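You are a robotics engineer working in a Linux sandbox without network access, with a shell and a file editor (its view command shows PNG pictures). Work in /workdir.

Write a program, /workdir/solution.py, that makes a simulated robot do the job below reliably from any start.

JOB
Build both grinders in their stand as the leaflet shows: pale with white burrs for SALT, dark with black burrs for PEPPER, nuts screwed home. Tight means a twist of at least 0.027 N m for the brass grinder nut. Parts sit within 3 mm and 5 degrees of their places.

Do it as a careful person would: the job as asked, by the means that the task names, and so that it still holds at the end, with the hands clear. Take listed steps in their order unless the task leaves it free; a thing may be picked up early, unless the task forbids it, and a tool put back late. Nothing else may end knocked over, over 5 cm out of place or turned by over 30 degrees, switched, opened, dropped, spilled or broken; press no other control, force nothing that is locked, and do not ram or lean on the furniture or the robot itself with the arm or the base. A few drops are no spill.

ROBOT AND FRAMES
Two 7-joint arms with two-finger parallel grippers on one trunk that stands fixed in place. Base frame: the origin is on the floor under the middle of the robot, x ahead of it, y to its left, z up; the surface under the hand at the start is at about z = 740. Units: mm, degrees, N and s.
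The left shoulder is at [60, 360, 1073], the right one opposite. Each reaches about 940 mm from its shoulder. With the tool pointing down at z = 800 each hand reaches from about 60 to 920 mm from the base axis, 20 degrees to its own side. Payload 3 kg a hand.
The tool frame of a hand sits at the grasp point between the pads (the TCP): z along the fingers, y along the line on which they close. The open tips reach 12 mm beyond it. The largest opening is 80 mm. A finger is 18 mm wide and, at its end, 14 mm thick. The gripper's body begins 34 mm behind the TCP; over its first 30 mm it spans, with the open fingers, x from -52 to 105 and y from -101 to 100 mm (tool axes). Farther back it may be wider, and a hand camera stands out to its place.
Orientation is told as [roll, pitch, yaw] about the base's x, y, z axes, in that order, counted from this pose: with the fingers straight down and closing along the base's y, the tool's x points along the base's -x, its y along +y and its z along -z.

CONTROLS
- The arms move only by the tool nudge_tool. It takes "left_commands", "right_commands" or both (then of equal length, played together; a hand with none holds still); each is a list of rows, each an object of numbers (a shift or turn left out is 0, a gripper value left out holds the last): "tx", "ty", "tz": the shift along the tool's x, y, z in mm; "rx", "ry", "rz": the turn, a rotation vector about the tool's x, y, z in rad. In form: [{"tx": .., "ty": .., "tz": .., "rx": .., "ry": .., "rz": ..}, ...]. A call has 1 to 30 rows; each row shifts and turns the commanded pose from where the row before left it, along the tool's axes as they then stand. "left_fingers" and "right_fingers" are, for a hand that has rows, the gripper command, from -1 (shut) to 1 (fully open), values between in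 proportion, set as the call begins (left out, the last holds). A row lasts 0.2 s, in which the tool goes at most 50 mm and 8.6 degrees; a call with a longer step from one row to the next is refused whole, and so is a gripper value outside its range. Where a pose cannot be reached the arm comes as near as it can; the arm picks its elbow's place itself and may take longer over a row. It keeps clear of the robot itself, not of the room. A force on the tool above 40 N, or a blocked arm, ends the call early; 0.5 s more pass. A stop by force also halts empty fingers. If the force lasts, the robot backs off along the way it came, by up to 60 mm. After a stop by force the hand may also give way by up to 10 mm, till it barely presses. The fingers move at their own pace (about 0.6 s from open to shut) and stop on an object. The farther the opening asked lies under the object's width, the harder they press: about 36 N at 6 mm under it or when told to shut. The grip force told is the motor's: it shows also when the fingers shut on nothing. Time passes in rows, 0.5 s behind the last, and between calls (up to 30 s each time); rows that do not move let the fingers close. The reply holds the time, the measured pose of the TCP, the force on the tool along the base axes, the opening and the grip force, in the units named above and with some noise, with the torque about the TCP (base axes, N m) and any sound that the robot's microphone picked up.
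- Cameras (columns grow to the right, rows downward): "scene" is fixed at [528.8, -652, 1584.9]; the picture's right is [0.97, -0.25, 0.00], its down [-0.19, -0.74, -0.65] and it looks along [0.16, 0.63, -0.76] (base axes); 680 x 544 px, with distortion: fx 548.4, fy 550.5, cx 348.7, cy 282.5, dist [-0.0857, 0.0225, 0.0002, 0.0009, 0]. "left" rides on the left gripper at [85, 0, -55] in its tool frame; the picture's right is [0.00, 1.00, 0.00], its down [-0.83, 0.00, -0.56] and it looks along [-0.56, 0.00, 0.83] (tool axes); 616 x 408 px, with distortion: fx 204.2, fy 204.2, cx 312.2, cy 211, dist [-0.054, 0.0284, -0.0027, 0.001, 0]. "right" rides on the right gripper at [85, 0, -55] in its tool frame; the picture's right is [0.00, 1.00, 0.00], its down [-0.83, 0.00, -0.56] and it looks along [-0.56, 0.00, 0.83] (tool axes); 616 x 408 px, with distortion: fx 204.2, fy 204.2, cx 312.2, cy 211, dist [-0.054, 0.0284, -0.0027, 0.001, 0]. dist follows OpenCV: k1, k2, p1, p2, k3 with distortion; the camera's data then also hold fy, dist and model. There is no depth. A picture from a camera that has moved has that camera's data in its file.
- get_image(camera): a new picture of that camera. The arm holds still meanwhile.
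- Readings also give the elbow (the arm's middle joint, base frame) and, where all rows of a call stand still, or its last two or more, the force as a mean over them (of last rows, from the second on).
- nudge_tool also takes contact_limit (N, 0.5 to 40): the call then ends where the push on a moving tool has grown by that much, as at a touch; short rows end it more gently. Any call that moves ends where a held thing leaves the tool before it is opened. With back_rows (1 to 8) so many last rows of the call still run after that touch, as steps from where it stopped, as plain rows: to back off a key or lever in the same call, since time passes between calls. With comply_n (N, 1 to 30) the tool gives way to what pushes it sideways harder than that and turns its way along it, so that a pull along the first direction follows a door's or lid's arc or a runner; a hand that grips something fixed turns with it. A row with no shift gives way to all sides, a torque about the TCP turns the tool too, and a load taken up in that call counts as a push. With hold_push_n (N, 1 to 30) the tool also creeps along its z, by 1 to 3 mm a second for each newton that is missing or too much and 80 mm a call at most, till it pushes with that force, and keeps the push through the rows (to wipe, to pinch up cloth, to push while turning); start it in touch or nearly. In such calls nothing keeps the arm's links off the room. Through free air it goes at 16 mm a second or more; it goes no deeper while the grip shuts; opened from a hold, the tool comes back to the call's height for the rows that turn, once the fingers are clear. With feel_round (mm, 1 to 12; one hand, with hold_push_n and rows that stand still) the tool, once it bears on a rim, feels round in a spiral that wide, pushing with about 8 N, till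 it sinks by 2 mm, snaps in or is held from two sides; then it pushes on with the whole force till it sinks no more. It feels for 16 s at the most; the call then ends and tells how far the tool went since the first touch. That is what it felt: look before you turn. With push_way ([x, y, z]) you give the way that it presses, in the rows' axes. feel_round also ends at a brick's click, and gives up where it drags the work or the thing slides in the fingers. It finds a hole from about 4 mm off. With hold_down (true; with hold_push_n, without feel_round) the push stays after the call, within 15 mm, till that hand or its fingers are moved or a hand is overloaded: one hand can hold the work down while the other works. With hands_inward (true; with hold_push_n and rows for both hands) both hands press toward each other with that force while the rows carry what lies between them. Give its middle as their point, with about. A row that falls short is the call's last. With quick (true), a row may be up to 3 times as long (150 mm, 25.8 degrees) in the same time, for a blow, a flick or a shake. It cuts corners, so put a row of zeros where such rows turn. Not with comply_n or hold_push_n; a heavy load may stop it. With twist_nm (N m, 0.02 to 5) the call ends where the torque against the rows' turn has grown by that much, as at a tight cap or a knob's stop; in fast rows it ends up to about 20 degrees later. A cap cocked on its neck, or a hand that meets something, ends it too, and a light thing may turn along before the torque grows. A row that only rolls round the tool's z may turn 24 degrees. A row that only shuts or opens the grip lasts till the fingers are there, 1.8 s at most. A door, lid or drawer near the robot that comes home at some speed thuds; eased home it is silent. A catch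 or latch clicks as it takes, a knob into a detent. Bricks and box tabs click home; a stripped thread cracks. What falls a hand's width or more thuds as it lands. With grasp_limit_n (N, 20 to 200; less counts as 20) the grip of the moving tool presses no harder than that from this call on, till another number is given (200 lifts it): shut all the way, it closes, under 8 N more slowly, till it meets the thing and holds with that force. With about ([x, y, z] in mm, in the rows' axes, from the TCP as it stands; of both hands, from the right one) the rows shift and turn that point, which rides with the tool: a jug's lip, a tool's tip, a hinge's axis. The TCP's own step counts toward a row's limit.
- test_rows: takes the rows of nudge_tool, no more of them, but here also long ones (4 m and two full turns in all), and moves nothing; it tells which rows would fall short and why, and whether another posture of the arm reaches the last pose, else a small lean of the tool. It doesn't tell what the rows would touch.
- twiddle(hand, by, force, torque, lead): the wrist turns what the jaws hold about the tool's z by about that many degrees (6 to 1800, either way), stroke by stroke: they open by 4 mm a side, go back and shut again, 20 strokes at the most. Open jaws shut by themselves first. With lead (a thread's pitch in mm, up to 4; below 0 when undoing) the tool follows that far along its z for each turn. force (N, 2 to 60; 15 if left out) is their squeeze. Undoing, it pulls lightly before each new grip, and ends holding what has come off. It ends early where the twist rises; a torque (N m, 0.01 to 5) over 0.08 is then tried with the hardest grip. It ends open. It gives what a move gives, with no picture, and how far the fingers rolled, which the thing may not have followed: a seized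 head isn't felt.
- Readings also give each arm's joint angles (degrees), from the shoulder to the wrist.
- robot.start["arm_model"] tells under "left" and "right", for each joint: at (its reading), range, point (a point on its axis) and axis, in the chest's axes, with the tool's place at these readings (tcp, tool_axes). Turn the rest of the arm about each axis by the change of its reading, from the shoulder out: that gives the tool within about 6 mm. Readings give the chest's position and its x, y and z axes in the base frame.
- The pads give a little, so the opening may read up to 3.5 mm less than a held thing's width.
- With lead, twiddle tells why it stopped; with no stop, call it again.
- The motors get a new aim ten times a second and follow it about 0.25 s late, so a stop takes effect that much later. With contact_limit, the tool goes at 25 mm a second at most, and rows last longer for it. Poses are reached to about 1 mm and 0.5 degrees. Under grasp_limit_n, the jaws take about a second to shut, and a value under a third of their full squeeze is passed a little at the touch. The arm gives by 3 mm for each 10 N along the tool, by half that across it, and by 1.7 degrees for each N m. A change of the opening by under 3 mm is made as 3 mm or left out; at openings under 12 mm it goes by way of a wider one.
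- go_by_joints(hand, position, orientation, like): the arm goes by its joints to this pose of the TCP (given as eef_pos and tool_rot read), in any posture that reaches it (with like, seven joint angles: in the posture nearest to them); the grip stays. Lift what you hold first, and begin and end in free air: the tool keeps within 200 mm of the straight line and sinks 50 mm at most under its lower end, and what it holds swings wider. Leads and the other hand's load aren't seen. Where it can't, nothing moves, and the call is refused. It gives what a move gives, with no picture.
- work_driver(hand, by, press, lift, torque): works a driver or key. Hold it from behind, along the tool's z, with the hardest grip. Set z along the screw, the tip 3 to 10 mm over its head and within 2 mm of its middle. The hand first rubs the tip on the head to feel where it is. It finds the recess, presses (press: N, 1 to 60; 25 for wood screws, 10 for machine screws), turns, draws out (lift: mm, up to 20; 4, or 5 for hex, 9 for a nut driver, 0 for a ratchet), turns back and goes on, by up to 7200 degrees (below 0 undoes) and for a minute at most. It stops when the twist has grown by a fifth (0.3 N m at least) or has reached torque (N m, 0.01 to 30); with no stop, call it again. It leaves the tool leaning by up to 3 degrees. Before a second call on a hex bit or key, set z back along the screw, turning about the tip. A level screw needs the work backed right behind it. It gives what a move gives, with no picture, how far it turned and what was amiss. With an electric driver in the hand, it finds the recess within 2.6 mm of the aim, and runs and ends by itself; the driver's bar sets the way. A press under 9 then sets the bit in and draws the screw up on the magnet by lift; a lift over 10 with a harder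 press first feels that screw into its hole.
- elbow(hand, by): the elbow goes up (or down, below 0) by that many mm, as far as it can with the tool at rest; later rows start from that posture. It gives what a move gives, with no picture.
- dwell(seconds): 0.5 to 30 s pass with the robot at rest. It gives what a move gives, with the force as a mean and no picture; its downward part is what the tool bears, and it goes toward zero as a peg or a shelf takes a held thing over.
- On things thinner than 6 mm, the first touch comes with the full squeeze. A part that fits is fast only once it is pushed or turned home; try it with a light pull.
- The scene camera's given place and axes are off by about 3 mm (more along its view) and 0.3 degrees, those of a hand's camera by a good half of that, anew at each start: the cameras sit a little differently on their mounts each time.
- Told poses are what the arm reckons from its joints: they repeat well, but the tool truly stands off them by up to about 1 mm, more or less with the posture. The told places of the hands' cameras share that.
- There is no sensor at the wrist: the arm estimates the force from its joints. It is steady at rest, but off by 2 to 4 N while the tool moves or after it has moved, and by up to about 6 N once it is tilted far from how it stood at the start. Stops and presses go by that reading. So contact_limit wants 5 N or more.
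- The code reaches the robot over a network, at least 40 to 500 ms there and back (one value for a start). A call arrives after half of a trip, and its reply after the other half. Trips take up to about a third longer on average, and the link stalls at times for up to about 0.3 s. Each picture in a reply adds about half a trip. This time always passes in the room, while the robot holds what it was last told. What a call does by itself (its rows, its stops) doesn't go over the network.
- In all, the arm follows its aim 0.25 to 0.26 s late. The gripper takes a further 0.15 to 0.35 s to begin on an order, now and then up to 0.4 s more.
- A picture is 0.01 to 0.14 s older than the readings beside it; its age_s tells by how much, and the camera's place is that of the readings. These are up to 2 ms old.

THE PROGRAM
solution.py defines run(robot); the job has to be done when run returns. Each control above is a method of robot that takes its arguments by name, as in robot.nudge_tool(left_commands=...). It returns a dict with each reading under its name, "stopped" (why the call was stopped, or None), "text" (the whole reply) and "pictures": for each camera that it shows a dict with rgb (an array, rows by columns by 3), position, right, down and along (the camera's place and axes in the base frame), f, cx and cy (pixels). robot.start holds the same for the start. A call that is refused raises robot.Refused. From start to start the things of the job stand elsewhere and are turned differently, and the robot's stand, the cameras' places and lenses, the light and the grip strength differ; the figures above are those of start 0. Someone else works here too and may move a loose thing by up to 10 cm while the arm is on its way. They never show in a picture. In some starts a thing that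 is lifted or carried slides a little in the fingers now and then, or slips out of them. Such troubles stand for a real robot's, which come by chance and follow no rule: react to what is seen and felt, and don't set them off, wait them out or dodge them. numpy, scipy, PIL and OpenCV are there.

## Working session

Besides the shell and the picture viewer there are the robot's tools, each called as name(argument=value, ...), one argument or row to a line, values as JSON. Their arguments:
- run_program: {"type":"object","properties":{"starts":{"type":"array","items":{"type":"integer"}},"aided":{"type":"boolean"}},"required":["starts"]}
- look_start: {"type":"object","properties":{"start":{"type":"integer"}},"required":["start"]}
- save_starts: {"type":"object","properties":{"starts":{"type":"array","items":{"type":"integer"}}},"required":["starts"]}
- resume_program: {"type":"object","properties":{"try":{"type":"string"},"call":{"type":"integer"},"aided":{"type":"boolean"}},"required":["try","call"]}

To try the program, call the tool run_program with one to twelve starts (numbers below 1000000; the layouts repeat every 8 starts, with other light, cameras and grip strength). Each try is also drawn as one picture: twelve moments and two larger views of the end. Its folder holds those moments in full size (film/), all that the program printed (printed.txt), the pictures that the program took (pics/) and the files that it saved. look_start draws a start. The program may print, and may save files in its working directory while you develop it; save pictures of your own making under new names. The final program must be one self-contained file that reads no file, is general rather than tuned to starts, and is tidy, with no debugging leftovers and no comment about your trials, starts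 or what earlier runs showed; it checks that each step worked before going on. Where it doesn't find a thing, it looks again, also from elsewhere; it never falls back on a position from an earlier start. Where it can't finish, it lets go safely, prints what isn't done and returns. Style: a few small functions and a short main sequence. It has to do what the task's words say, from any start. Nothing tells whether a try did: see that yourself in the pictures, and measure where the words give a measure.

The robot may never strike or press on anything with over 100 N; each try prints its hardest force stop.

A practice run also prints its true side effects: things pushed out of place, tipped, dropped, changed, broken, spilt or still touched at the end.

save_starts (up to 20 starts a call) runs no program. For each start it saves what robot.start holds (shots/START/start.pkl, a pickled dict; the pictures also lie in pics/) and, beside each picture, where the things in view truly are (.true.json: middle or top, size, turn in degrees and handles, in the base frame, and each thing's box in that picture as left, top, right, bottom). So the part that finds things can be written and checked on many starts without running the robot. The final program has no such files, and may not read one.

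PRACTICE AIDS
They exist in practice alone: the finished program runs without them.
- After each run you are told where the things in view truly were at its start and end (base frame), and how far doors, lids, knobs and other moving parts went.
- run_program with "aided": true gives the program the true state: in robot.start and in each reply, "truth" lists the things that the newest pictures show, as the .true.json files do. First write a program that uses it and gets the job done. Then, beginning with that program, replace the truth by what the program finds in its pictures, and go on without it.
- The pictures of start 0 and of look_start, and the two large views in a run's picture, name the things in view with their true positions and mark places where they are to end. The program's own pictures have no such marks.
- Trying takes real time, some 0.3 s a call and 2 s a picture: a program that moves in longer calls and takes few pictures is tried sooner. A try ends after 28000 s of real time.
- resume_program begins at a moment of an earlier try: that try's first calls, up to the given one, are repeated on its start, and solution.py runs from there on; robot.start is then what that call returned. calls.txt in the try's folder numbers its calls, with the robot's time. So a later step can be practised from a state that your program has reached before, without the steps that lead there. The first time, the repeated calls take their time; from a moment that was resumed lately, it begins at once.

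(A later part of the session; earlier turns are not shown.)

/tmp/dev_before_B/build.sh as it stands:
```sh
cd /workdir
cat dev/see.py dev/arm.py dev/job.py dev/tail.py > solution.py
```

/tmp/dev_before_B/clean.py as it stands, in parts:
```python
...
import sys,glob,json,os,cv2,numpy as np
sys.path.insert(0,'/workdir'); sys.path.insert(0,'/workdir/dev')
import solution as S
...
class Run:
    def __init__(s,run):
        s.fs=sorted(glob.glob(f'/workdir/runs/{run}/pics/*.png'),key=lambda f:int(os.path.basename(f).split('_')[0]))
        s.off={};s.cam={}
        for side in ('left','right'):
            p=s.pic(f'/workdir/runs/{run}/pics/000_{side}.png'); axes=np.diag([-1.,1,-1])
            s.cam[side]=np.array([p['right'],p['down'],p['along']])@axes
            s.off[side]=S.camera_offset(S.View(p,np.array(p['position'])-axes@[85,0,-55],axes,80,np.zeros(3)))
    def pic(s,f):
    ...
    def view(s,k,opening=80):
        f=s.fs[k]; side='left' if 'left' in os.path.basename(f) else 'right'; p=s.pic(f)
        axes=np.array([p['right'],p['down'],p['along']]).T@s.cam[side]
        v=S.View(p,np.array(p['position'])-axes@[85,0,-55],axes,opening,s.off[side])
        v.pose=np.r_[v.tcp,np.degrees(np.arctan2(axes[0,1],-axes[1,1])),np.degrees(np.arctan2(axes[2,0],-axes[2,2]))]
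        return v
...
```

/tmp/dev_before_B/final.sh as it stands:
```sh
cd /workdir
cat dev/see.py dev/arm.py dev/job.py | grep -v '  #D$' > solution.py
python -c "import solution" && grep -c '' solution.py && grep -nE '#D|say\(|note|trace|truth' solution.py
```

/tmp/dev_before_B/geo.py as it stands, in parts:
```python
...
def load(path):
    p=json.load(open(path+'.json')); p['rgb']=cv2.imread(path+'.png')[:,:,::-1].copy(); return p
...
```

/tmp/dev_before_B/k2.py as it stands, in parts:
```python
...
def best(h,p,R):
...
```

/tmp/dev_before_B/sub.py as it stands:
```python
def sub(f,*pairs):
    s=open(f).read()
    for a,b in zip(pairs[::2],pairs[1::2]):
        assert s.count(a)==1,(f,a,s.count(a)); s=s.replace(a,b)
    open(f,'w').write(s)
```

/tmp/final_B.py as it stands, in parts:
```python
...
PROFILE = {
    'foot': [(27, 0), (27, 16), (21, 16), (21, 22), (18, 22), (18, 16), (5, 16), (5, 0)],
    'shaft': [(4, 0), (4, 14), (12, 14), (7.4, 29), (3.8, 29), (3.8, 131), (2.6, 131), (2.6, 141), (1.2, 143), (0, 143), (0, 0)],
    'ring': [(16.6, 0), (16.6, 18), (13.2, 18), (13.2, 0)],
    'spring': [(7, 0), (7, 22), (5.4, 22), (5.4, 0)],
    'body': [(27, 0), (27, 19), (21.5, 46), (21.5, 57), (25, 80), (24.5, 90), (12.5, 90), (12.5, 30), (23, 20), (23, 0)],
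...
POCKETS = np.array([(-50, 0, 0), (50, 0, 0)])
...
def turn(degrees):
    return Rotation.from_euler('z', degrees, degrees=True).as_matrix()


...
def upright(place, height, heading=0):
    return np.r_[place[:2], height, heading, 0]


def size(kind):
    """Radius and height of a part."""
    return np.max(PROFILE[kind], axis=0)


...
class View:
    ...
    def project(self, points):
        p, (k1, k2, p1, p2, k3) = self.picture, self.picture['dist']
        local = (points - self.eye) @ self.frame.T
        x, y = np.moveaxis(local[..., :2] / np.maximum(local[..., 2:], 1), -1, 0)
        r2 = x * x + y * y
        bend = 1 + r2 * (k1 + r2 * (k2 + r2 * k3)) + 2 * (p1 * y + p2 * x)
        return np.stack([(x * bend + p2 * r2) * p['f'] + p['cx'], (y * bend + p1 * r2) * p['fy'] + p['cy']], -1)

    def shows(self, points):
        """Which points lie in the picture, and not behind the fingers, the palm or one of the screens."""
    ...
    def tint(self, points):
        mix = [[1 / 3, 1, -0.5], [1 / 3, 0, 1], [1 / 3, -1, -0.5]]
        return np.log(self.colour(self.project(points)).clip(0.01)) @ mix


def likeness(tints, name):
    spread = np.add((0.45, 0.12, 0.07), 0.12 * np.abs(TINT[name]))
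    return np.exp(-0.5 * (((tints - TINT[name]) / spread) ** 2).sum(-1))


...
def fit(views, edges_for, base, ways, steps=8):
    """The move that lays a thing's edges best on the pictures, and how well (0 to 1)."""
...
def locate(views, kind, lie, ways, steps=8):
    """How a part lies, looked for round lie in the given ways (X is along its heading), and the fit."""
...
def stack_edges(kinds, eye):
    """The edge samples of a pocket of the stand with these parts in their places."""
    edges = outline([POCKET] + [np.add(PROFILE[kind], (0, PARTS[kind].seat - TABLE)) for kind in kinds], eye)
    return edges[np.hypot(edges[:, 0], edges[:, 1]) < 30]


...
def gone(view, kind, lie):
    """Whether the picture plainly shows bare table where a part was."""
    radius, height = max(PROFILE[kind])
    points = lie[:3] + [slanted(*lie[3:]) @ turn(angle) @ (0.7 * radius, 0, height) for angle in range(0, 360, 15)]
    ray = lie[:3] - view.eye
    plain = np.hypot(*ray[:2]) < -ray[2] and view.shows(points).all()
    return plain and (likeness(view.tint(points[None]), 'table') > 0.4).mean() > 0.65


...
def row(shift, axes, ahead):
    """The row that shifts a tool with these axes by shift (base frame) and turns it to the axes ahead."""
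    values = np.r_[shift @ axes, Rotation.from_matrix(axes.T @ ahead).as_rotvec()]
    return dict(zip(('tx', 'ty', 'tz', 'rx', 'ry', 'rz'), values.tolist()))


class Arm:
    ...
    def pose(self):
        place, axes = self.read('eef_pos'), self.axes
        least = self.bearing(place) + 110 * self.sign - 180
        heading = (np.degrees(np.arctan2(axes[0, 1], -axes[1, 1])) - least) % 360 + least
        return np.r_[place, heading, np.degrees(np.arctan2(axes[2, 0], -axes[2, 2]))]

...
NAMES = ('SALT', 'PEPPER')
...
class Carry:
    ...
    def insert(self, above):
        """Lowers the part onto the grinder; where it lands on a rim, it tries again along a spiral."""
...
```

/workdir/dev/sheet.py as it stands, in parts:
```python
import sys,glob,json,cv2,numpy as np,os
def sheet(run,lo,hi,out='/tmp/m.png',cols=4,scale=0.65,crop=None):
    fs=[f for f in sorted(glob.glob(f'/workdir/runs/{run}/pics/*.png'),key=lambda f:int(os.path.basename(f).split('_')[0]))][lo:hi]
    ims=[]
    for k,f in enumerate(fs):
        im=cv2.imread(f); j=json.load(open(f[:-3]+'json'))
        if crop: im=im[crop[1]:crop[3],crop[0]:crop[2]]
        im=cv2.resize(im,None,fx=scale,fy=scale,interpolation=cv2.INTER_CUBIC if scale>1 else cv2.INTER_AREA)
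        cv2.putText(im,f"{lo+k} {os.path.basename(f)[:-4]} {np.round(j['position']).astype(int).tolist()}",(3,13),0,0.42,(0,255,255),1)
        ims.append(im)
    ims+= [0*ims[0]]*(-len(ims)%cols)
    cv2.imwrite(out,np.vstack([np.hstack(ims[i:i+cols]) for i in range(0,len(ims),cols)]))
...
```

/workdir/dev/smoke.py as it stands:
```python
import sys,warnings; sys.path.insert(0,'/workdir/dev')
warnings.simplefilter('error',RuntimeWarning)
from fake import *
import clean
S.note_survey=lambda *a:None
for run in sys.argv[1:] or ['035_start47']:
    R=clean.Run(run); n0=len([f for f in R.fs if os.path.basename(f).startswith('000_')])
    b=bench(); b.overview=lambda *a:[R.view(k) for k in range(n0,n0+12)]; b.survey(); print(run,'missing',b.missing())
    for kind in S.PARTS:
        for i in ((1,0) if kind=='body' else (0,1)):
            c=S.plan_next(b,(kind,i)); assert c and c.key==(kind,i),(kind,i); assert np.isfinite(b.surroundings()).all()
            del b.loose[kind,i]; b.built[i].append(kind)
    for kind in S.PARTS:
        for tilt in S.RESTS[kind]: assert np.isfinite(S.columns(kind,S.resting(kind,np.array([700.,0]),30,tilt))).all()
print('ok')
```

```bash
cd /workdir && cat > /tmp/inner.py <<'E'
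import sys; sys.path.insert(0,'/workdir/dev')
from clean import *
stands={56:(774,-31,-74),57:(758,-1,-119),58:(770,-1,-118),59:(751,-5,-72),60:(796,-44,-113),61:(751,-7,-69),62:(800,-47,-96),63:(790,-44,-77),64:(774,-30,-74),65:(758,-1,-119)}
tiles=[]
for s,(x,y,a) in stands.items():
    R=Run(f'044_start{s}'); row=[]
    for i in (0,1):
        pocket=np.array([x,y,740.])+S.turn(a)@S.POCKETS[i]; best=None
        for k,f in enumerate(R.fs):
            if 'scene' in f: continue
            p=json.load(open(f[:-3]+'json')); d=np.array(p['position'])-pocket
            if not (np.hypot(*d[:2])<140 and d[2]<220 and p['along'][2]>-0.9985): continue
            v=R.view(k)
            if not (33<v.pose[4]<47 and 115<np.hypot(*(v.tcp-pocket)[:2])<145): continue
            _,q=S.fit([v],lambda e:S.stack_edges(['foot','shaft','ring','spring'],e),pocket,[2.5*S.X,2.5*S.Y,1.5*S.Z],2)
            if best is None or q>best[0]: best=q,v,f
        q,v,f=best; cx,cy=v.project(pocket+(0,0,50)); h=62
        im=cv2.getRectSubPix(v.picture['rgb'][...,::-1].copy(),(2*h,2*h),(float(cx),float(cy))); im=cv2.resize(im,(300,300),interpolation=cv2.INTER_CUBIC)
        cv2.putText(im,f"{s} {S.NAMES[i]} {os.path.basename(f)[:3]}",(4,18),0,.6,(0,255,255),2); row.append(im)
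    tiles.append(np.vstack(row))
cv2.imwrite('/tmp/m.png',np.vstack([np.hstack(tiles[:5]),np.hstack(tiles[5:])]))
ends=[cv2.imread(f'/workdir/runs/044_start{s}/film.png')[400:600,995:1245] for s in stands]
ends=[cv2.putText(cv2.resize(e,(375,300),interpolation=cv2.INTER_CUBIC),str(s),(4,22),0,.7,(0,255,255),2) for e,s in zip(ends,stands)]
cv2.imwrite('/tmp/ends.png',np.vstack([np.hstack(ends[:5]),np.hstack(ends[5:])]))
E
python /tmp/inner.py
```

```text
(no output)
```

View /tmp/m.png

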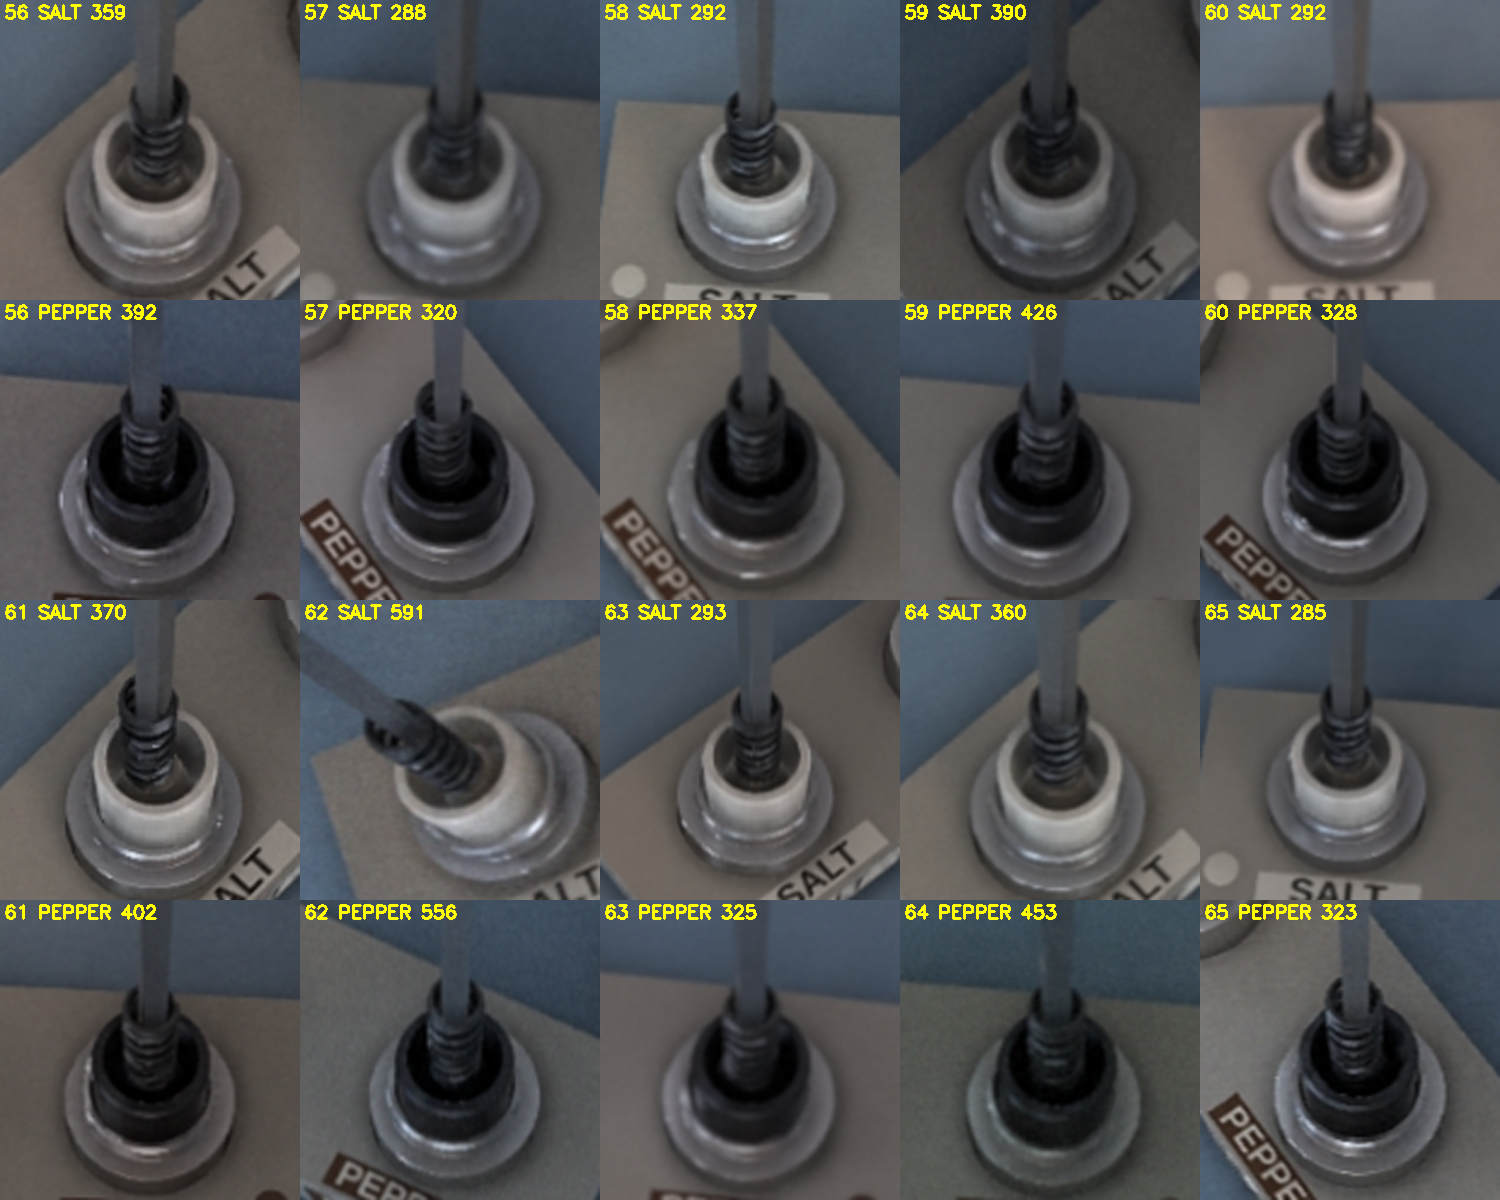

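View /tmp/ends.png

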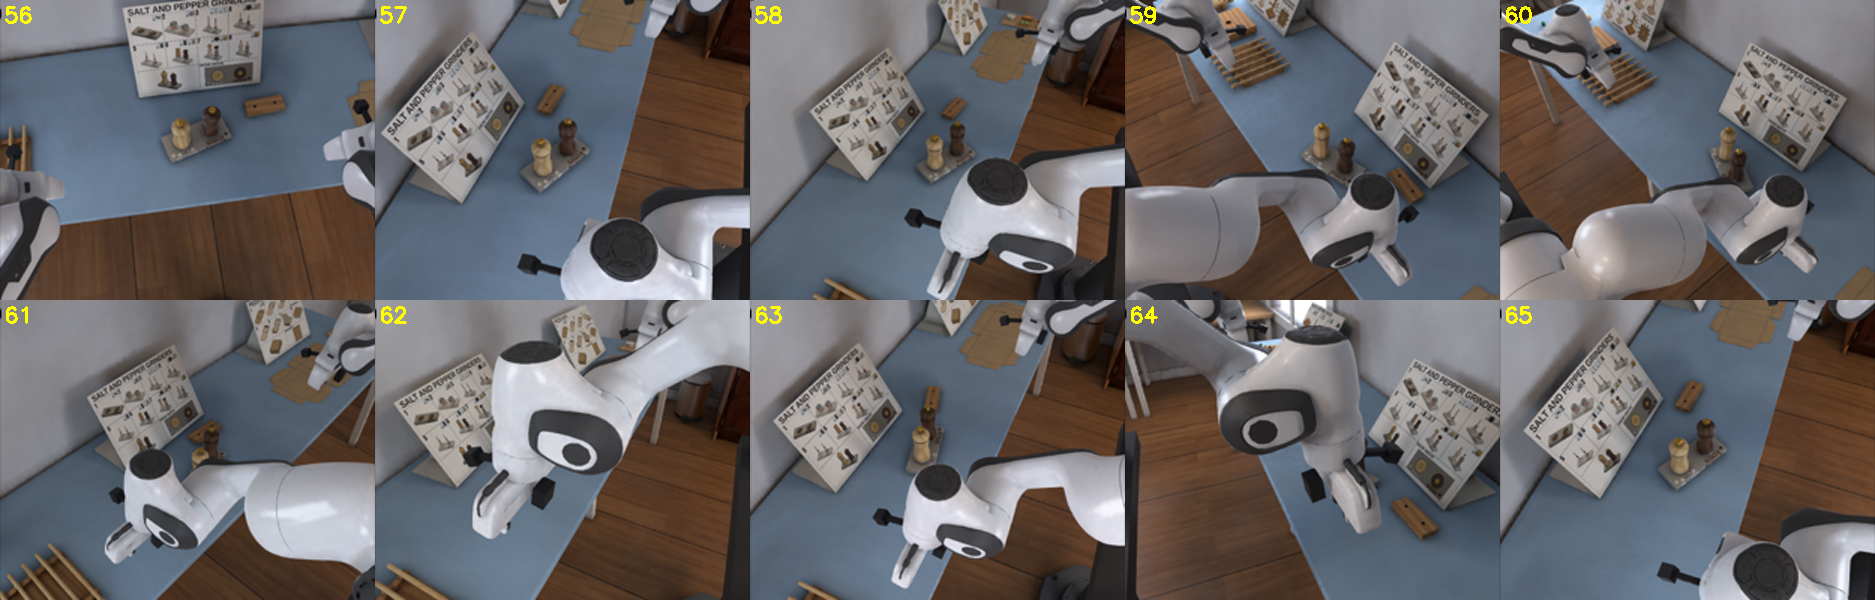

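```bash
cd /workdir && cmp runs/044_start56/solution.py solution.py && echo "tried version = solution.py"; cat > /tmp/l62.py <<'E'
import sys; sys.path.insert(0,'/workdir/dev')
from clean import *
R=Run('044_start62'); out=[]
for k,f in enumerate(R.fs[:125]):
    if 'scene' in f: continue
    v=R.view(k); out.append(f"{k}:{os.path.basename(f)[:5]} {v.pose.round().astype(int).tolist()}")
for a in range(0,len(out),3): print('   '.join(o.ljust(42) for o in out[a:a+3]))
E
python /tmp/l62.py; python - <<'E'
import pickle,glob,numpy as np
rows={'grinder spring':[],'ring':[]}
for f in sorted(glob.glob('/workdir/runs/03[0-6]_*/log.pkl')):
    last={}
    for e in pickle.load(open(f,'rb')):
        T=e['truth'] or []; feet=[t for t in T if t['name']=='grinder foot' and t['centre'][2]>760]
        for t in T:
            k='grinder spring' if t['name']=='grinder spring' else 'ring' if 'burr ring' in t['name'] else None
            if k and 770<t['centre'][2]<802:
                for ft in feet:
                    d=np.hypot(*np.subtract(t['centre'][:2],ft['centre'][:2]))
                    if d<8: last[k,round(ft['centre'][1]/45)]=(round(float(d),1),t['centre'][2],t['tilt'])
    for (k,_),v in last.items(): rows[k].append(v)
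for k,v in rows.items(): print(k,len(v),'(off axis, z, tilt):',v)
E
```

```text
tried version = solution.py
1:000_l [582, 158, 1043, -180, 0]            2:000_r [517, -264, 1071, -180, 0]           3:005_l [609, 110, 951, 0, 22]            
4:007_l [724, 110, 951, 0, 22]               5:009_l [830, 109, 950, 0, 22]               6:012_l [839, 340, 950, 0, 22]            
7:014_l [724, 339, 950, 0, 22]               8:016_l [609, 339, 950, 0, 22]               9:021_r [610, -110, 950, 0, 22]           
10:023_r [725, -111, 950, 0, 22]             11:026_r [829, -109, 951, 0, 22]             12:028_r [841, -340, 951, 0, 22]          
13:030_r [725, -340, 950, 0, 22]             14:033_r [610, -341, 950, 0, 22]             15:039_l [683, 97, 946, 28, 15]           
16:042_l [681, 96, 784, 27, 15]              17:051_l [609, 109, 950, 0, 22]              18:053_l [724, 109, 950, 0, 22]           
19:055_l [829, 109, 951, 0, 22]              20:058_l [839, 339, 950, 0, 22]              21:060_l [724, 340, 950, 0, 22]           
22:062_l [610, 339, 951, 0, 22]              23:067_r [610, -110, 950, 0, 22]             24:069_r [725, -110, 950, 0, 22]          
25:072_r [830, -110, 950, 1, 22]             26:074_r [839, -341, 950, 0, 22]             27:076_r [725, -340, 950, 0, 22]          
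28:079_r [610, -340, 949, 0, 22]             29:087_l [624, 110, 811, -44, 0]             30:093_l [624, 108, 810, 26, 0]           
31:099_l [624, 109, 810, 96, 0]              32:105_l [625, 110, 811, 166, 0]             33:110_l [623, 109, 946, -24, 15]         
34:112_l [622, 109, 784, -24, 15]            35:119_l [624, 109, 764, -24, 15]            36:123_l [738, 36, 945, -26, 15]          
37:127_l [805, 2, 793, -25, 15]              38:140_l [687, 60, 789, -26, 45]             39:145_l [650, -43, 945, -34, 30]         
40:152_l [609, 109, 951, 0, 22]              41:154_l [724, 110, 950, 0, 22]              42:156_l [829, 109, 951, 0, 22]           
43:158_l [839, 340, 950, 0, 22]              44:160_l [724, 338, 951, 0, 22]              45:162_l [610, 340, 950, 0, 22]           
46:167_r [611, -111, 948, 0, 22]             47:169_r [726, -111, 951, 0, 22]             48:171_r [829, -109, 950, 1, 22]          
49:173_r [840, -340, 950, 0, 22]             50:176_r [726, -339, 950, 0, 22]             51:178_r [610, -341, 950, 0, 22]          
52:185_l [651, -43, 811, -54, 0]             53:191_l [651, -44, 811, 16, 0]              54:196_l [652, -43, 810, 86, 0]           
55:202_l [652, -43, 811, 156, 0]             56:206_l [650, -42, 945, -34, 30]            57:213_l [610, 110, 949, 0, 22]           
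58:215_l [723, 109, 950, 0, 22]              59:217_l [830, 110, 951, 0, 22]              60:220_l [839, 339, 950, 0, 22]           
61:222_l [724, 339, 949, 0, 22]              62:224_l [609, 340, 950, 0, 22]              63:228_r [610, -111, 950, 0, 22]          
64:230_r [725, -109, 950, 0, 22]             65:232_r [830, -110, 950, 0, 22]             66:235_r [839, -340, 951, 0, 22]          
67:237_r [725, -340, 950, 0, 22]             68:239_r [610, -340, 950, 0, 22]             69:246_l [652, -43, 812, -54, 0]          
70:251_l [650, -43, 811, 16, 0]              71:257_l [652, -43, 811, 86, 0]              72:262_l [652, -42, 810, 156, 0]          
73:267_l [650, -43, 945, -34, 30]            74:273_l [609, 109, 950, 0, 22]              75:275_l [724, 109, 950, 0, 22]           
76:277_l [829, 110, 951, 0, 22]              77:279_l [839, 340, 951, 0, 22]              78:281_l [725, 339, 950, 0, 22]           
79:284_l [609, 340, 950, 0, 22]              80:288_r [611, -111, 950, 0, 22]             81:290_r [724, -110, 949, 0, 22]          
82:292_r [830, -109, 950, 0, 22]             83:294_r [840, -340, 951, 0, 22]             84:296_r [725, -340, 950, 0, 22]          
85:298_r [611, -340, 950, 0, 22]             86:305_l [651, -43, 811, -54, 0]             87:310_l [651, -43, 811, 16, 0]           
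88:315_l [652, -44, 811, 86, 0]              89:321_l [652, -42, 810, 156, 0]             90:325_l [649, -42, 946, -34, 30]         
91:327_l [648, -44, 784, -35, 30]            92:336_l [650, -43, 765, -34, 30]            93:340_l [739, -46, 946, -42, 30]         
94:343_l [792, -96, 795, -42, 30]            95:354_l [684, -28, 789, -32, 45]            96:360_r [898, -236, 945, 19, 25]         
97:362_r [898, -236, 913, 19, 25]            98:369_r [898, -236, 865, 19, 25]            99:374_r [737, -30, 1033, 26, 25]         
100:377_r [804, 4, 895, 26, 25]              101:386_r [689, -55, 794, 26, 45]            102:392_r [900, -168, 944, 13, 25]        
103:395_r [899, -168, 913, 13, 25]           104:400_r [898, -166, 865, 13, 25]           105:404_r [725, -122, 1033, 20, 25]       
106:407_r [796, -96, 896, 20, 25]            107:420_r [674, -140, 794, 20, 38]           108:426_l [619, 222, 945, -14, 20]        
109:428_l [620, 222, 781, -14, 20]           110:433_l [620, 221, 758, -13, 20]           111:437_l [736, 36, 945, -25, 20]         
112:440_l [803, 4, 928, -26, 20]             113:454_l [687, 59, 805, -26, 45]            114:460_r [600, -202, 946, -4, 10]        
115:462_r [600, -201, 779, -3, 10]           116:471_r [600, -203, 758, -4, 10]           117:475_r [723, -122, 946, 20, 10]        
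118:478_r [797, -97, 927, 20, 10]            119:490_r [674, -141, 804, 20, 38]           120:497_l [776, 208, 946, 8, 10]          
121:499_l [775, 207, 784, 8, 10]             122:506_l [775, 207, 758, 8, 10]             123:510_l [737, 34, 946, -25, 10]         
124:513_l [804, 3, 927, -26, 10]          
grinder spring 6 (off axis, z, tilt): [(1.4, 796.0, 0), (0.0, 796.0, 0), (0.0, 796.0, 0), (1.0, 796.0, 0), (1.0, 796.0, 0), (1.0, 796.0, 0)]
ring 6 (off axis, z, tilt): [(0.0, 779.0, 0), (0.0, 779.0, 0), (0.0, 779.0, 0), (1.0, 779.0, 0), (0.0, 779.0, 0), (1.0, 779.0, 0)]
```

```bash
cd /workdir && cat > /tmp/f62.py <<'E'
import sys; sys.path.insert(0,'/workdir/dev')
from clean import *
R=Run('044_start62')
P={'foot1':(651,-44),'shaft0':(898,-236),'shaft1':(899,-166),'ring0':(621,222),'spring0':(776,208),'body0':(887,310),'crown0':(694,192),'ring1':(600,-201),'spring1':(730,-221),'body1':(837,167),'crown1':(684,-278),'nut0':(643,359),'nut1':(787,-398)}
ims=[]
for k in (39,56,73,90):
    v=R.view(k,70); lie=S.upright(P['foot1'],740,-34)
    f,q=S.locate([v],'foot',lie,[7*S.X,7*S.Y]); s=f'{k} foot {f[:2]} q {q:.2f}'
    im=cv2.resize(v.picture['rgb'][...,::-1],None,fx=1.5,fy=1.5,interpolation=cv2.INTER_CUBIC)
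    for name,xy in P.items():
        kind=name[:-1]; lie=S.upright(xy,740+7*(kind=='shaft'))
        radius,height=max(S.PROFILE[kind])
        pts=lie[:3]+[S.turn(a)@(0.7*radius,0,height) for a in range(0,360,15)]; ray=lie[:3]-v.eye
        if np.hypot(*ray[:2])<-ray[2] and v.shows(pts).all():
            t=v.tint(pts[None]); s+=f"\n     {name} table share {(S.likeness(t,'table')>0.4).mean():.2f} tint {np.median(t[0],axis=0)} gone {S.gone(v,kind,lie)}"
            for x,y in v.project(pts): cv2.circle(im,(int(x*1.5),int(y*1.5)),1,(0,0,255),-1)
    print(s); ims.append(im)
cv2.imwrite('/tmp/m.png',np.vstack([np.hstack(ims[:2]),np.hstack(ims[2:])]))
E
python /tmp/f62.py
```

```text
39 foot [649.15 -43.64] q 0.51
     foot1 table share 0.00 tint [-0.08  0.31 -0.03] gone False
     shaft1 table share 0.00 tint [-1.21  0.28 -0.06] gone False
     spring0 table share 0.79 tint [-0.37  0.04 -0.01] gone True
     ring1 table share 0.00 tint [-1.71  0.   -0.02] gone False
     spring1 table share 0.00 tint [-0.93  0.08 -0.03] gone False
     body1 table share 0.00 tint [-0.89  0.75 -0.07] gone False
     crown1 table share 0.00 tint [-0.8   0.7  -0.08] gone False
56 foot [649.44 -43.35] q 0.52
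     foot1 table share 0.00 tint [-0.04  0.3  -0.03] gone False
     shaft1 table share 0.00 tint [-1.23  0.33 -0.06] gone False
     spring0 table share 0.71 tint [-0.4   0.08 -0.02] gone True
     ring1 table share 0.00 tint [-1.94 -0.03 -0.05] gone False
     spring1 table share 0.00 tint [-0.96  0.11 -0.02] gone False
     body1 table share 0.00 tint [-0.93  0.79 -0.09] gone False
     crown1 table share 0.00 tint [-0.78  0.71 -0.08] gone False
73 foot [649.13 -43.4 ] q 0.47
     foot1 table share 0.00 tint [-0.08  0.3  -0.03] gone False
     shaft1 table share 0.00 tint [-1.24  0.34 -0.05] gone False
     spring0 table share 0.62 tint [-0.4   0.08 -0.01] gone False
     ring1 table share 0.00 tint [-1.92  0.05 -0.03] gone False
     spring1 table share 0.12 tint [-1.1   0.08 -0.01] gone False
     body1 table share 0.00 tint [-0.94  0.77 -0.09] gone False
     crown1 table share 0.00 tint [-0.78  0.71 -0.07] gone False
90 foot [648.91 -43.47] q 0.44
     foot1 table share 0.00 tint [-0.09  0.3  -0.03] gone False
     shaft1 table share 0.00 tint [-1.07  0.28 -0.06] gone False
     spring0 table share 0.67 tint [-0.34  0.07 -0.01] gone True
     ring1 table share 0.00 tint [-1.89  0.05 -0.04] gone False
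     spring1 table share 0.33 tint [-0.81  0.12 -0.02] gone False
     body1 table share 0.00 tint [-0.89  0.78 -0.09] gone False
     crown1 table share 0.00 tint [-0.83  0.66 -0.07] gone False
```

View /tmp/m.png

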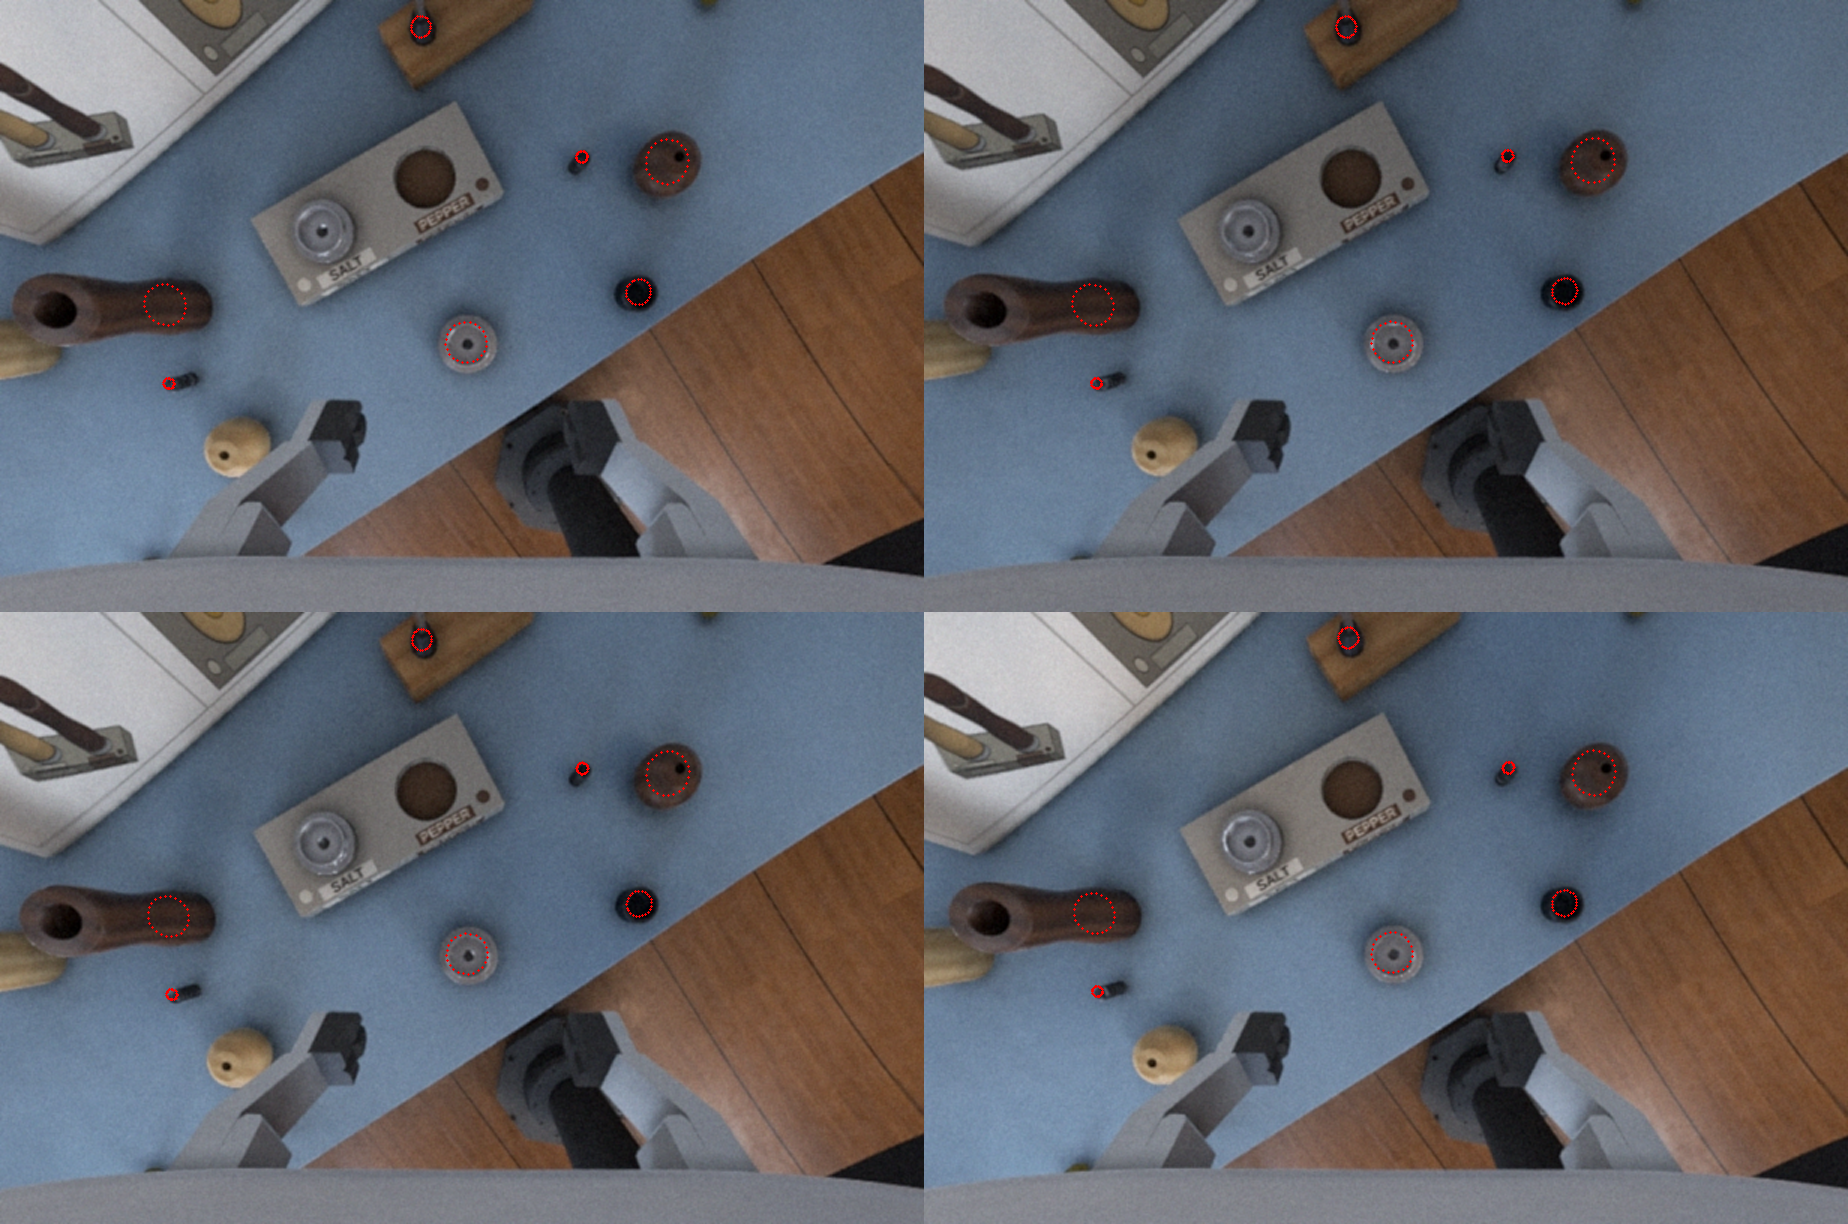

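```bash
cd /workdir && cat > /tmp/gone.py <<'E'
import sys,pickle,collections; sys.path.insert(0,'/workdir/dev')
from clean import *
rng=np.random.default_rng(0); out=collections.defaultdict(list)
KIND=lambda n:next((k for k in S.PARTS if n.endswith(k)),None)
def share(v,kind,lie,new):
    radius,height=max(S.PROFILE[kind])
    if new: height=np.mean([h for r,h in S.PROFILE[kind] if r==radius])
    pts=lie[:3]+[S.turn(a)@(0.7*radius,0,height) for a in range(0,360,15)]; ray=lie[:3]-v.eye
    if np.hypot(*ray[:2])<-ray[2] and v.shows(pts).all(): return (S.likeness(v.tint(pts[None]),'table')>0.4).mean()
for f in sorted(glob.glob('/workdir/runs/0[234]*/log.pkl'))[-60:]:
    run=f.split('/')[-2]
    try: R=Run(run)
    except Exception: continue
    n0=len([g for g in R.fs if os.path.basename(g).startswith('000_')])
    for e in pickle.load(open(f,'rb')):
        if e['tag'] not in('hover','low') or 'n' not in e or n0+e['n']>=len(R.fs): continue
        v=R.view(n0+e['n'],e['width'])
        if np.linalg.norm(v.tcp-e['pose'][:3])>3: continue
        for t in e['truth'] or []:
            k=KIND(t['name'])
            if k and k!='shaft' and t['tilt']==0 and t['foot_top_z'][0]<741.5:
                lie=S.upright(np.array(t['centre'][:2])+rng.normal(0,1,2),740); a,b=share(v,k,lie,0),share(v,k,lie,1)
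                if a is not None and b is not None: out[t['name']].append((a,b))
for k,v in out.items():
    v=np.array(v); print(f'{k:22s} n {len(v):4d}  old: >0.65 {(v[:,0]>.65).sum()} >0.5 {(v[:,0]>.5).sum()} max {v[:,0].max():.2f}   new: >0.65 {(v[:,1]>.65).sum()} >0.5 {(v[:,1]>.5).sum()} max {v[:,1].max():.2f}')
R=Run('044_start62')
print('62:',[(round(share(R.view(k,70),'spring',S.upright((776,208),740),0),2),round(share(R.view(k,70),'spring',S.upright((776,208),740),1),2)) for k in (39,56,73,90)])
E
timeout 550 python /tmp/gone.py
```

```text
grinder foot           n  229  old: >0.65 0 >0.5 0 max 0.00   new: >0.65 0 >0.5 0 max 0.29
white burr ring        n  103  old: >0.65 0 >0.5 0 max 0.00   new: >0.65 0 >0.5 0 max 0.00
grinder spring         n  337  old: >0.65 329 >0.5 335 max 1.00   new: >0.65 298 >0.5 334 max 1.00
pale grinder crown     n  167  old: >0.65 0 >0.5 0 max 0.00   new: >0.65 0 >0.5 0 max 0.00
black burr ring        n  131  old: >0.65 0 >0.5 0 max 0.08   new: >0.65 0 >0.5 0 max 0.04
dark grinder crown     n  194  old: >0.65 0 >0.5 0 max 0.00   new: >0.65 0 >0.5 0 max 0.00
brass grinder nut      n  312  old: >0.65 0 >0.5 0 max 0.00   new: >0.65 0 >0.5 0 max 0.00
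dark grinder body      n  103  old: >0.65 0 >0.5 0 max 0.00   new: >0.65 0 >0.5 0 max 0.00
pale grinder body      n   84  old: >0.65 0 >0.5 0 max 0.00   new: >0.65 0 >0.5 0 max 0.00
62: [(np.float64(0.79), np.float64(0.21)), (np.float64(0.71), np.float64(0.17)), (np.float64(0.62), np.float64(0.17)), (np.float64(0.67), np.float64(0.17))]
```

```bash
cd /workdir && cat > /tmp/l60.py <<'E'
import sys; sys.path.insert(0,'/workdir/dev')
from clean import *
R=Run('044_start60'); out=[]
for k,f in enumerate(R.fs):
    if 'scene' in f or k<70: continue
    v=R.view(k)
    if abs(v.pose[4]-22)<1.2 and v.pose[2]>945 and abs(v.pose[3])<2: out.append('s'); continue
    out.append(f"\n{k}:{os.path.basename(f)[:6]} {v.pose.round().astype(int).tolist()} ")
L=''.join(out).split('\n')
for a in range(0,len(L),3): print(''.join(o.ljust(56) for o in L[a:a+3]))
E
python /tmp/l60.py
```

```text
                                                        70:372_le [943, 263, 853, -6, 45]                       71:377_le [944, 263, 824, -6, 45]                       
72:382_le [754, 46, 1000, -35, 45]                      73:385_le [817, 2, 868, -36, 45]                        74:397_le [698, 59, 804, -25, 45]                       
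75:402_le [747, 289, 946, -6, 20]                       76:404_le [748, 289, 802, -6, 20]                       77:412_le [747, 288, 764, -6, 20]                       
78:416_le [764, 56, 945, -45, 20]                       79:419_le [816, 3, 933, -45, 20] ssssssssssss           92:476_le [748, 290, 811, -26, 0]                       
93:481_le [749, 290, 810, 44, 0]                        94:486_le [748, 291, 810, 114, 0]                       95:491_le [749, 292, 810, -175, 0]                      
96:496_le [748, 290, 945, -6, 20]                       97:498_le [748, 289, 802, -6, 20]                       98:506_le [748, 290, 764, -6, 20] ssssssssssss          
111:547_le [692, 188, 811, -35, 0]                      112:552_le [693, 188, 811, 35, 0]                       113:557_le [693, 188, 810, 105, 0]                      
114:562_le [693, 190, 811, 175, 0]                      115:567_le [692, 188, 946, -5, -30]                     116:569_le [691, 187, 806, -5, -30]                     
117:590_le [818, 259, 811, -27, 0]                      118:595_le [820, 259, 811, 42, 0]                       119:600_le [821, 259, 810, 113, 0]                      
120:605_le [820, 260, 810, -178, 0]                     121:609_le [825, 257, 945, 53, 10]                      122:611_le [825, 259, 815, 53, 10]                      
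123:635_le [699, 179, 811, -36, 0]                      124:640_le [700, 179, 810, 34, 0]                       125:646_le [701, 179, 811, 104, 0]                      
126:651_le [701, 181, 810, 174, 0]                      127:655_le [706, 181, 945, 75, -35]                     128:657_le [705, 182, 830, 75, -35] ssssssssssss        
141:703_le [692, 238, 810, -31, 0]                      142:708_le [692, 236, 810, 39, 0]                       143:713_le [693, 238, 810, 109, 0]                      
144:718_le [693, 239, 811, 179, 0]                      145:722_le [689, 237, 946, -1, 15]                      146:724_le [689, 237, 810, -1, 15]                      
147:744_le [818, 179, 810, -33, 20]                     148:749_le [820, 180, 810, 37, 0]                       149:754_le [820, 180, 811, 107, 0]                      
150:759_le [820, 181, 811, 177, 0] ssssssssssss         163:795_le [799, 174, 810, -34, 0]                      164:800_le [800, 173, 810, 36, 0]                       
165:805_le [800, 174, 810, 106, 0]                      166:810_le [800, 174, 810, 176, 0]                      167:814_le [801, 170, 946, 106, 10]                     
168:816_le [799, 171, 815, 106, 10]                     169:835_le [699, 298, 810, -25, 0]                      170:840_le [699, 299, 810, 45, 0]                       
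171:845_le [700, 300, 811, 115, 0]                      172:850_le [700, 301, 810, -175, 0]                     173:854_le [694, 298, 945, -95, -35]                    
174:856_le [694, 298, 830, -96, -35]                    175:878_le [819, 221, 811, -30, 0]                      176:883_le [820, 219, 810, 39, 0]                       
177:888_le [821, 220, 810, 109, 0]                      178:893_le [820, 220, 810, 180, 0]                      179:897_le [820, 219, 945, -10, 20]                     
180:899_le [818, 219, 802, -11, 20]                     181:905_le [819, 218, 763, -10, 20]                     182:910_le [763, 56, 944, -45, 20]                      
183:913_le [817, 3, 933, -45, 20]                       184:926_le [699, 58, 888, -25, 45]                      185:932_ri [740, -254, 944, 9, 15]                      
186:934_ri [739, -256, 801, 9, 15]                      187:939_ri [741, -256, 762, 9, 15]                      188:943_ri [707, -115, 945, 21, 15]                     
189:946_ri [775, -89, 932, 21, 15]                      190:962_ri [652, -133, 888, 21, 38]                     191:968_le [791, 401, 945, 3, 15]                       
192:970_le [791, 400, 779, 4, 15]                       193:975_le [791, 399, 758, 3, 15] ssssssssssss          206:1014_l [793, 400, 811, -17, 0]                      
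207:1019_l [794, 401, 811, 53, 0]                       208:1024_l [794, 401, 810, 123, 0]                      209:1029_l [794, 402, 810, -167, 0]                     
210:1033_l [792, 398, 946, 3, 15]                       211:1035_l [791, 399, 779, 3, 15]                       212:1043_l [793, 398, 758, 3, 15]                       
213:1047_l [749, 35, 946, -25, 15]                      214:1050_l [818, 2, 926, -25, 15]                       215:1063_l [698, 57, 933, -25, 45]                      
216:1068_l [760, 27, 945, -26, 15]                      217:1090_l [817, 2, 911, 5, 14]                         218:1187_l [817, 1, 911, 5, 14]                         
219:1201_r [637, -276, 945, 9, 15]                      220:1203_r [637, -278, 779, 8, 15]                      221:1210_r [639, -277, 758, 9, 15]                      
222:1214_r [707, -115, 945, 20, 15]                     223:1217_r [774, -91, 929, 21, 15]                      224:1250_r [651, -134, 932, 21, 38]                     
225:1253_r [716, -109, 945, 21, 15]                     226:1273_r [772, -88, 911, -9, 0]                       227:1308_r [775, -85, 911, -9, 0]                       
```

```bash
cd /workdir && sed -i "s/if n.endswith(k))/if n.endswith(' '+k))/" /tmp/gone.py && timeout 550 python /tmp/gone.py
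```

```text
grinder foot           n  229  old: >0.65 0 >0.5 0 max 0.00   new: >0.65 0 >0.5 0 max 0.29
white burr ring        n  103  old: >0.65 0 >0.5 0 max 0.00   new: >0.65 0 >0.5 0 max 0.00
grinder spring         n  353  old: >0.65 0 >0.5 6 max 0.58   new: >0.65 0 >0.5 0 max 0.42
pale grinder crown     n  167  old: >0.65 0 >0.5 0 max 0.00   new: >0.65 0 >0.5 0 max 0.00
black burr ring        n  131  old: >0.65 0 >0.5 0 max 0.08   new: >0.65 0 >0.5 0 max 0.04
dark grinder crown     n  194  old: >0.65 0 >0.5 0 max 0.00   new: >0.65 0 >0.5 0 max 0.00
brass grinder nut      n  312  old: >0.65 0 >0.5 0 max 0.00   new: >0.65 0 >0.5 0 max 0.00
dark grinder body      n  103  old: >0.65 0 >0.5 0 max 0.00   new: >0.65 0 >0.5 0 max 0.00
pale grinder body      n   84  old: >0.65 0 >0.5 0 max 0.00   new: >0.65 0 >0.5 0 max 0.00
62: [(np.float64(0.79), np.float64(0.21)), (np.float64(0.71), np.float64(0.17)), (np.float64(0.62), np.float64(0.17)), (np.float64(0.67), np.float64(0.17))]
```

```bash
cd /workdir && python - <<'E'
import sys; sys.path.insert(0,'dev')
from sub import sub
sub('dev/see.py', '''    radius, height = max(PROFILE[kind])
''', '''    radius = size(kind)[0]
    height = np.mean([level for width, level in PROFILE[kind] if width == radius])
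''')
E
sh dev/build.sh && python dev/smoke.py 035_start47 035_start51; sh dev/final.sh; diff /tmp/final_B.py solution.py; cp solution.py /tmp/final_C.py; python - <<'E'
import sys; sys.path.insert(0,'/workdir/dev')
from clean import *
R=Run('044_start62')
print('spring still there -> gone?',[bool(S.gone(R.view(k,70),'spring',S.upright((776,208),740))) for k in (39,56,73,90)])
print('bare table -> gone?',[bool(S.gone(R.view(39,70),k,S.upright((700,60),740))) for k in ('foot','ring','spring','body','crown','nut')])
E
```

```text
035_start47 missing []
035_start51 missing []
ok
1282
453c453,454
<     radius, height = max(PROFILE[kind])
---
>     radius = size(kind)[0]
>     height = np.mean([level for width, level in PROFILE[kind] if width == radius])
spring still there -> gone? [False, False, False, False]
bare table -> gone? [True, True, True, True, True, True]
```

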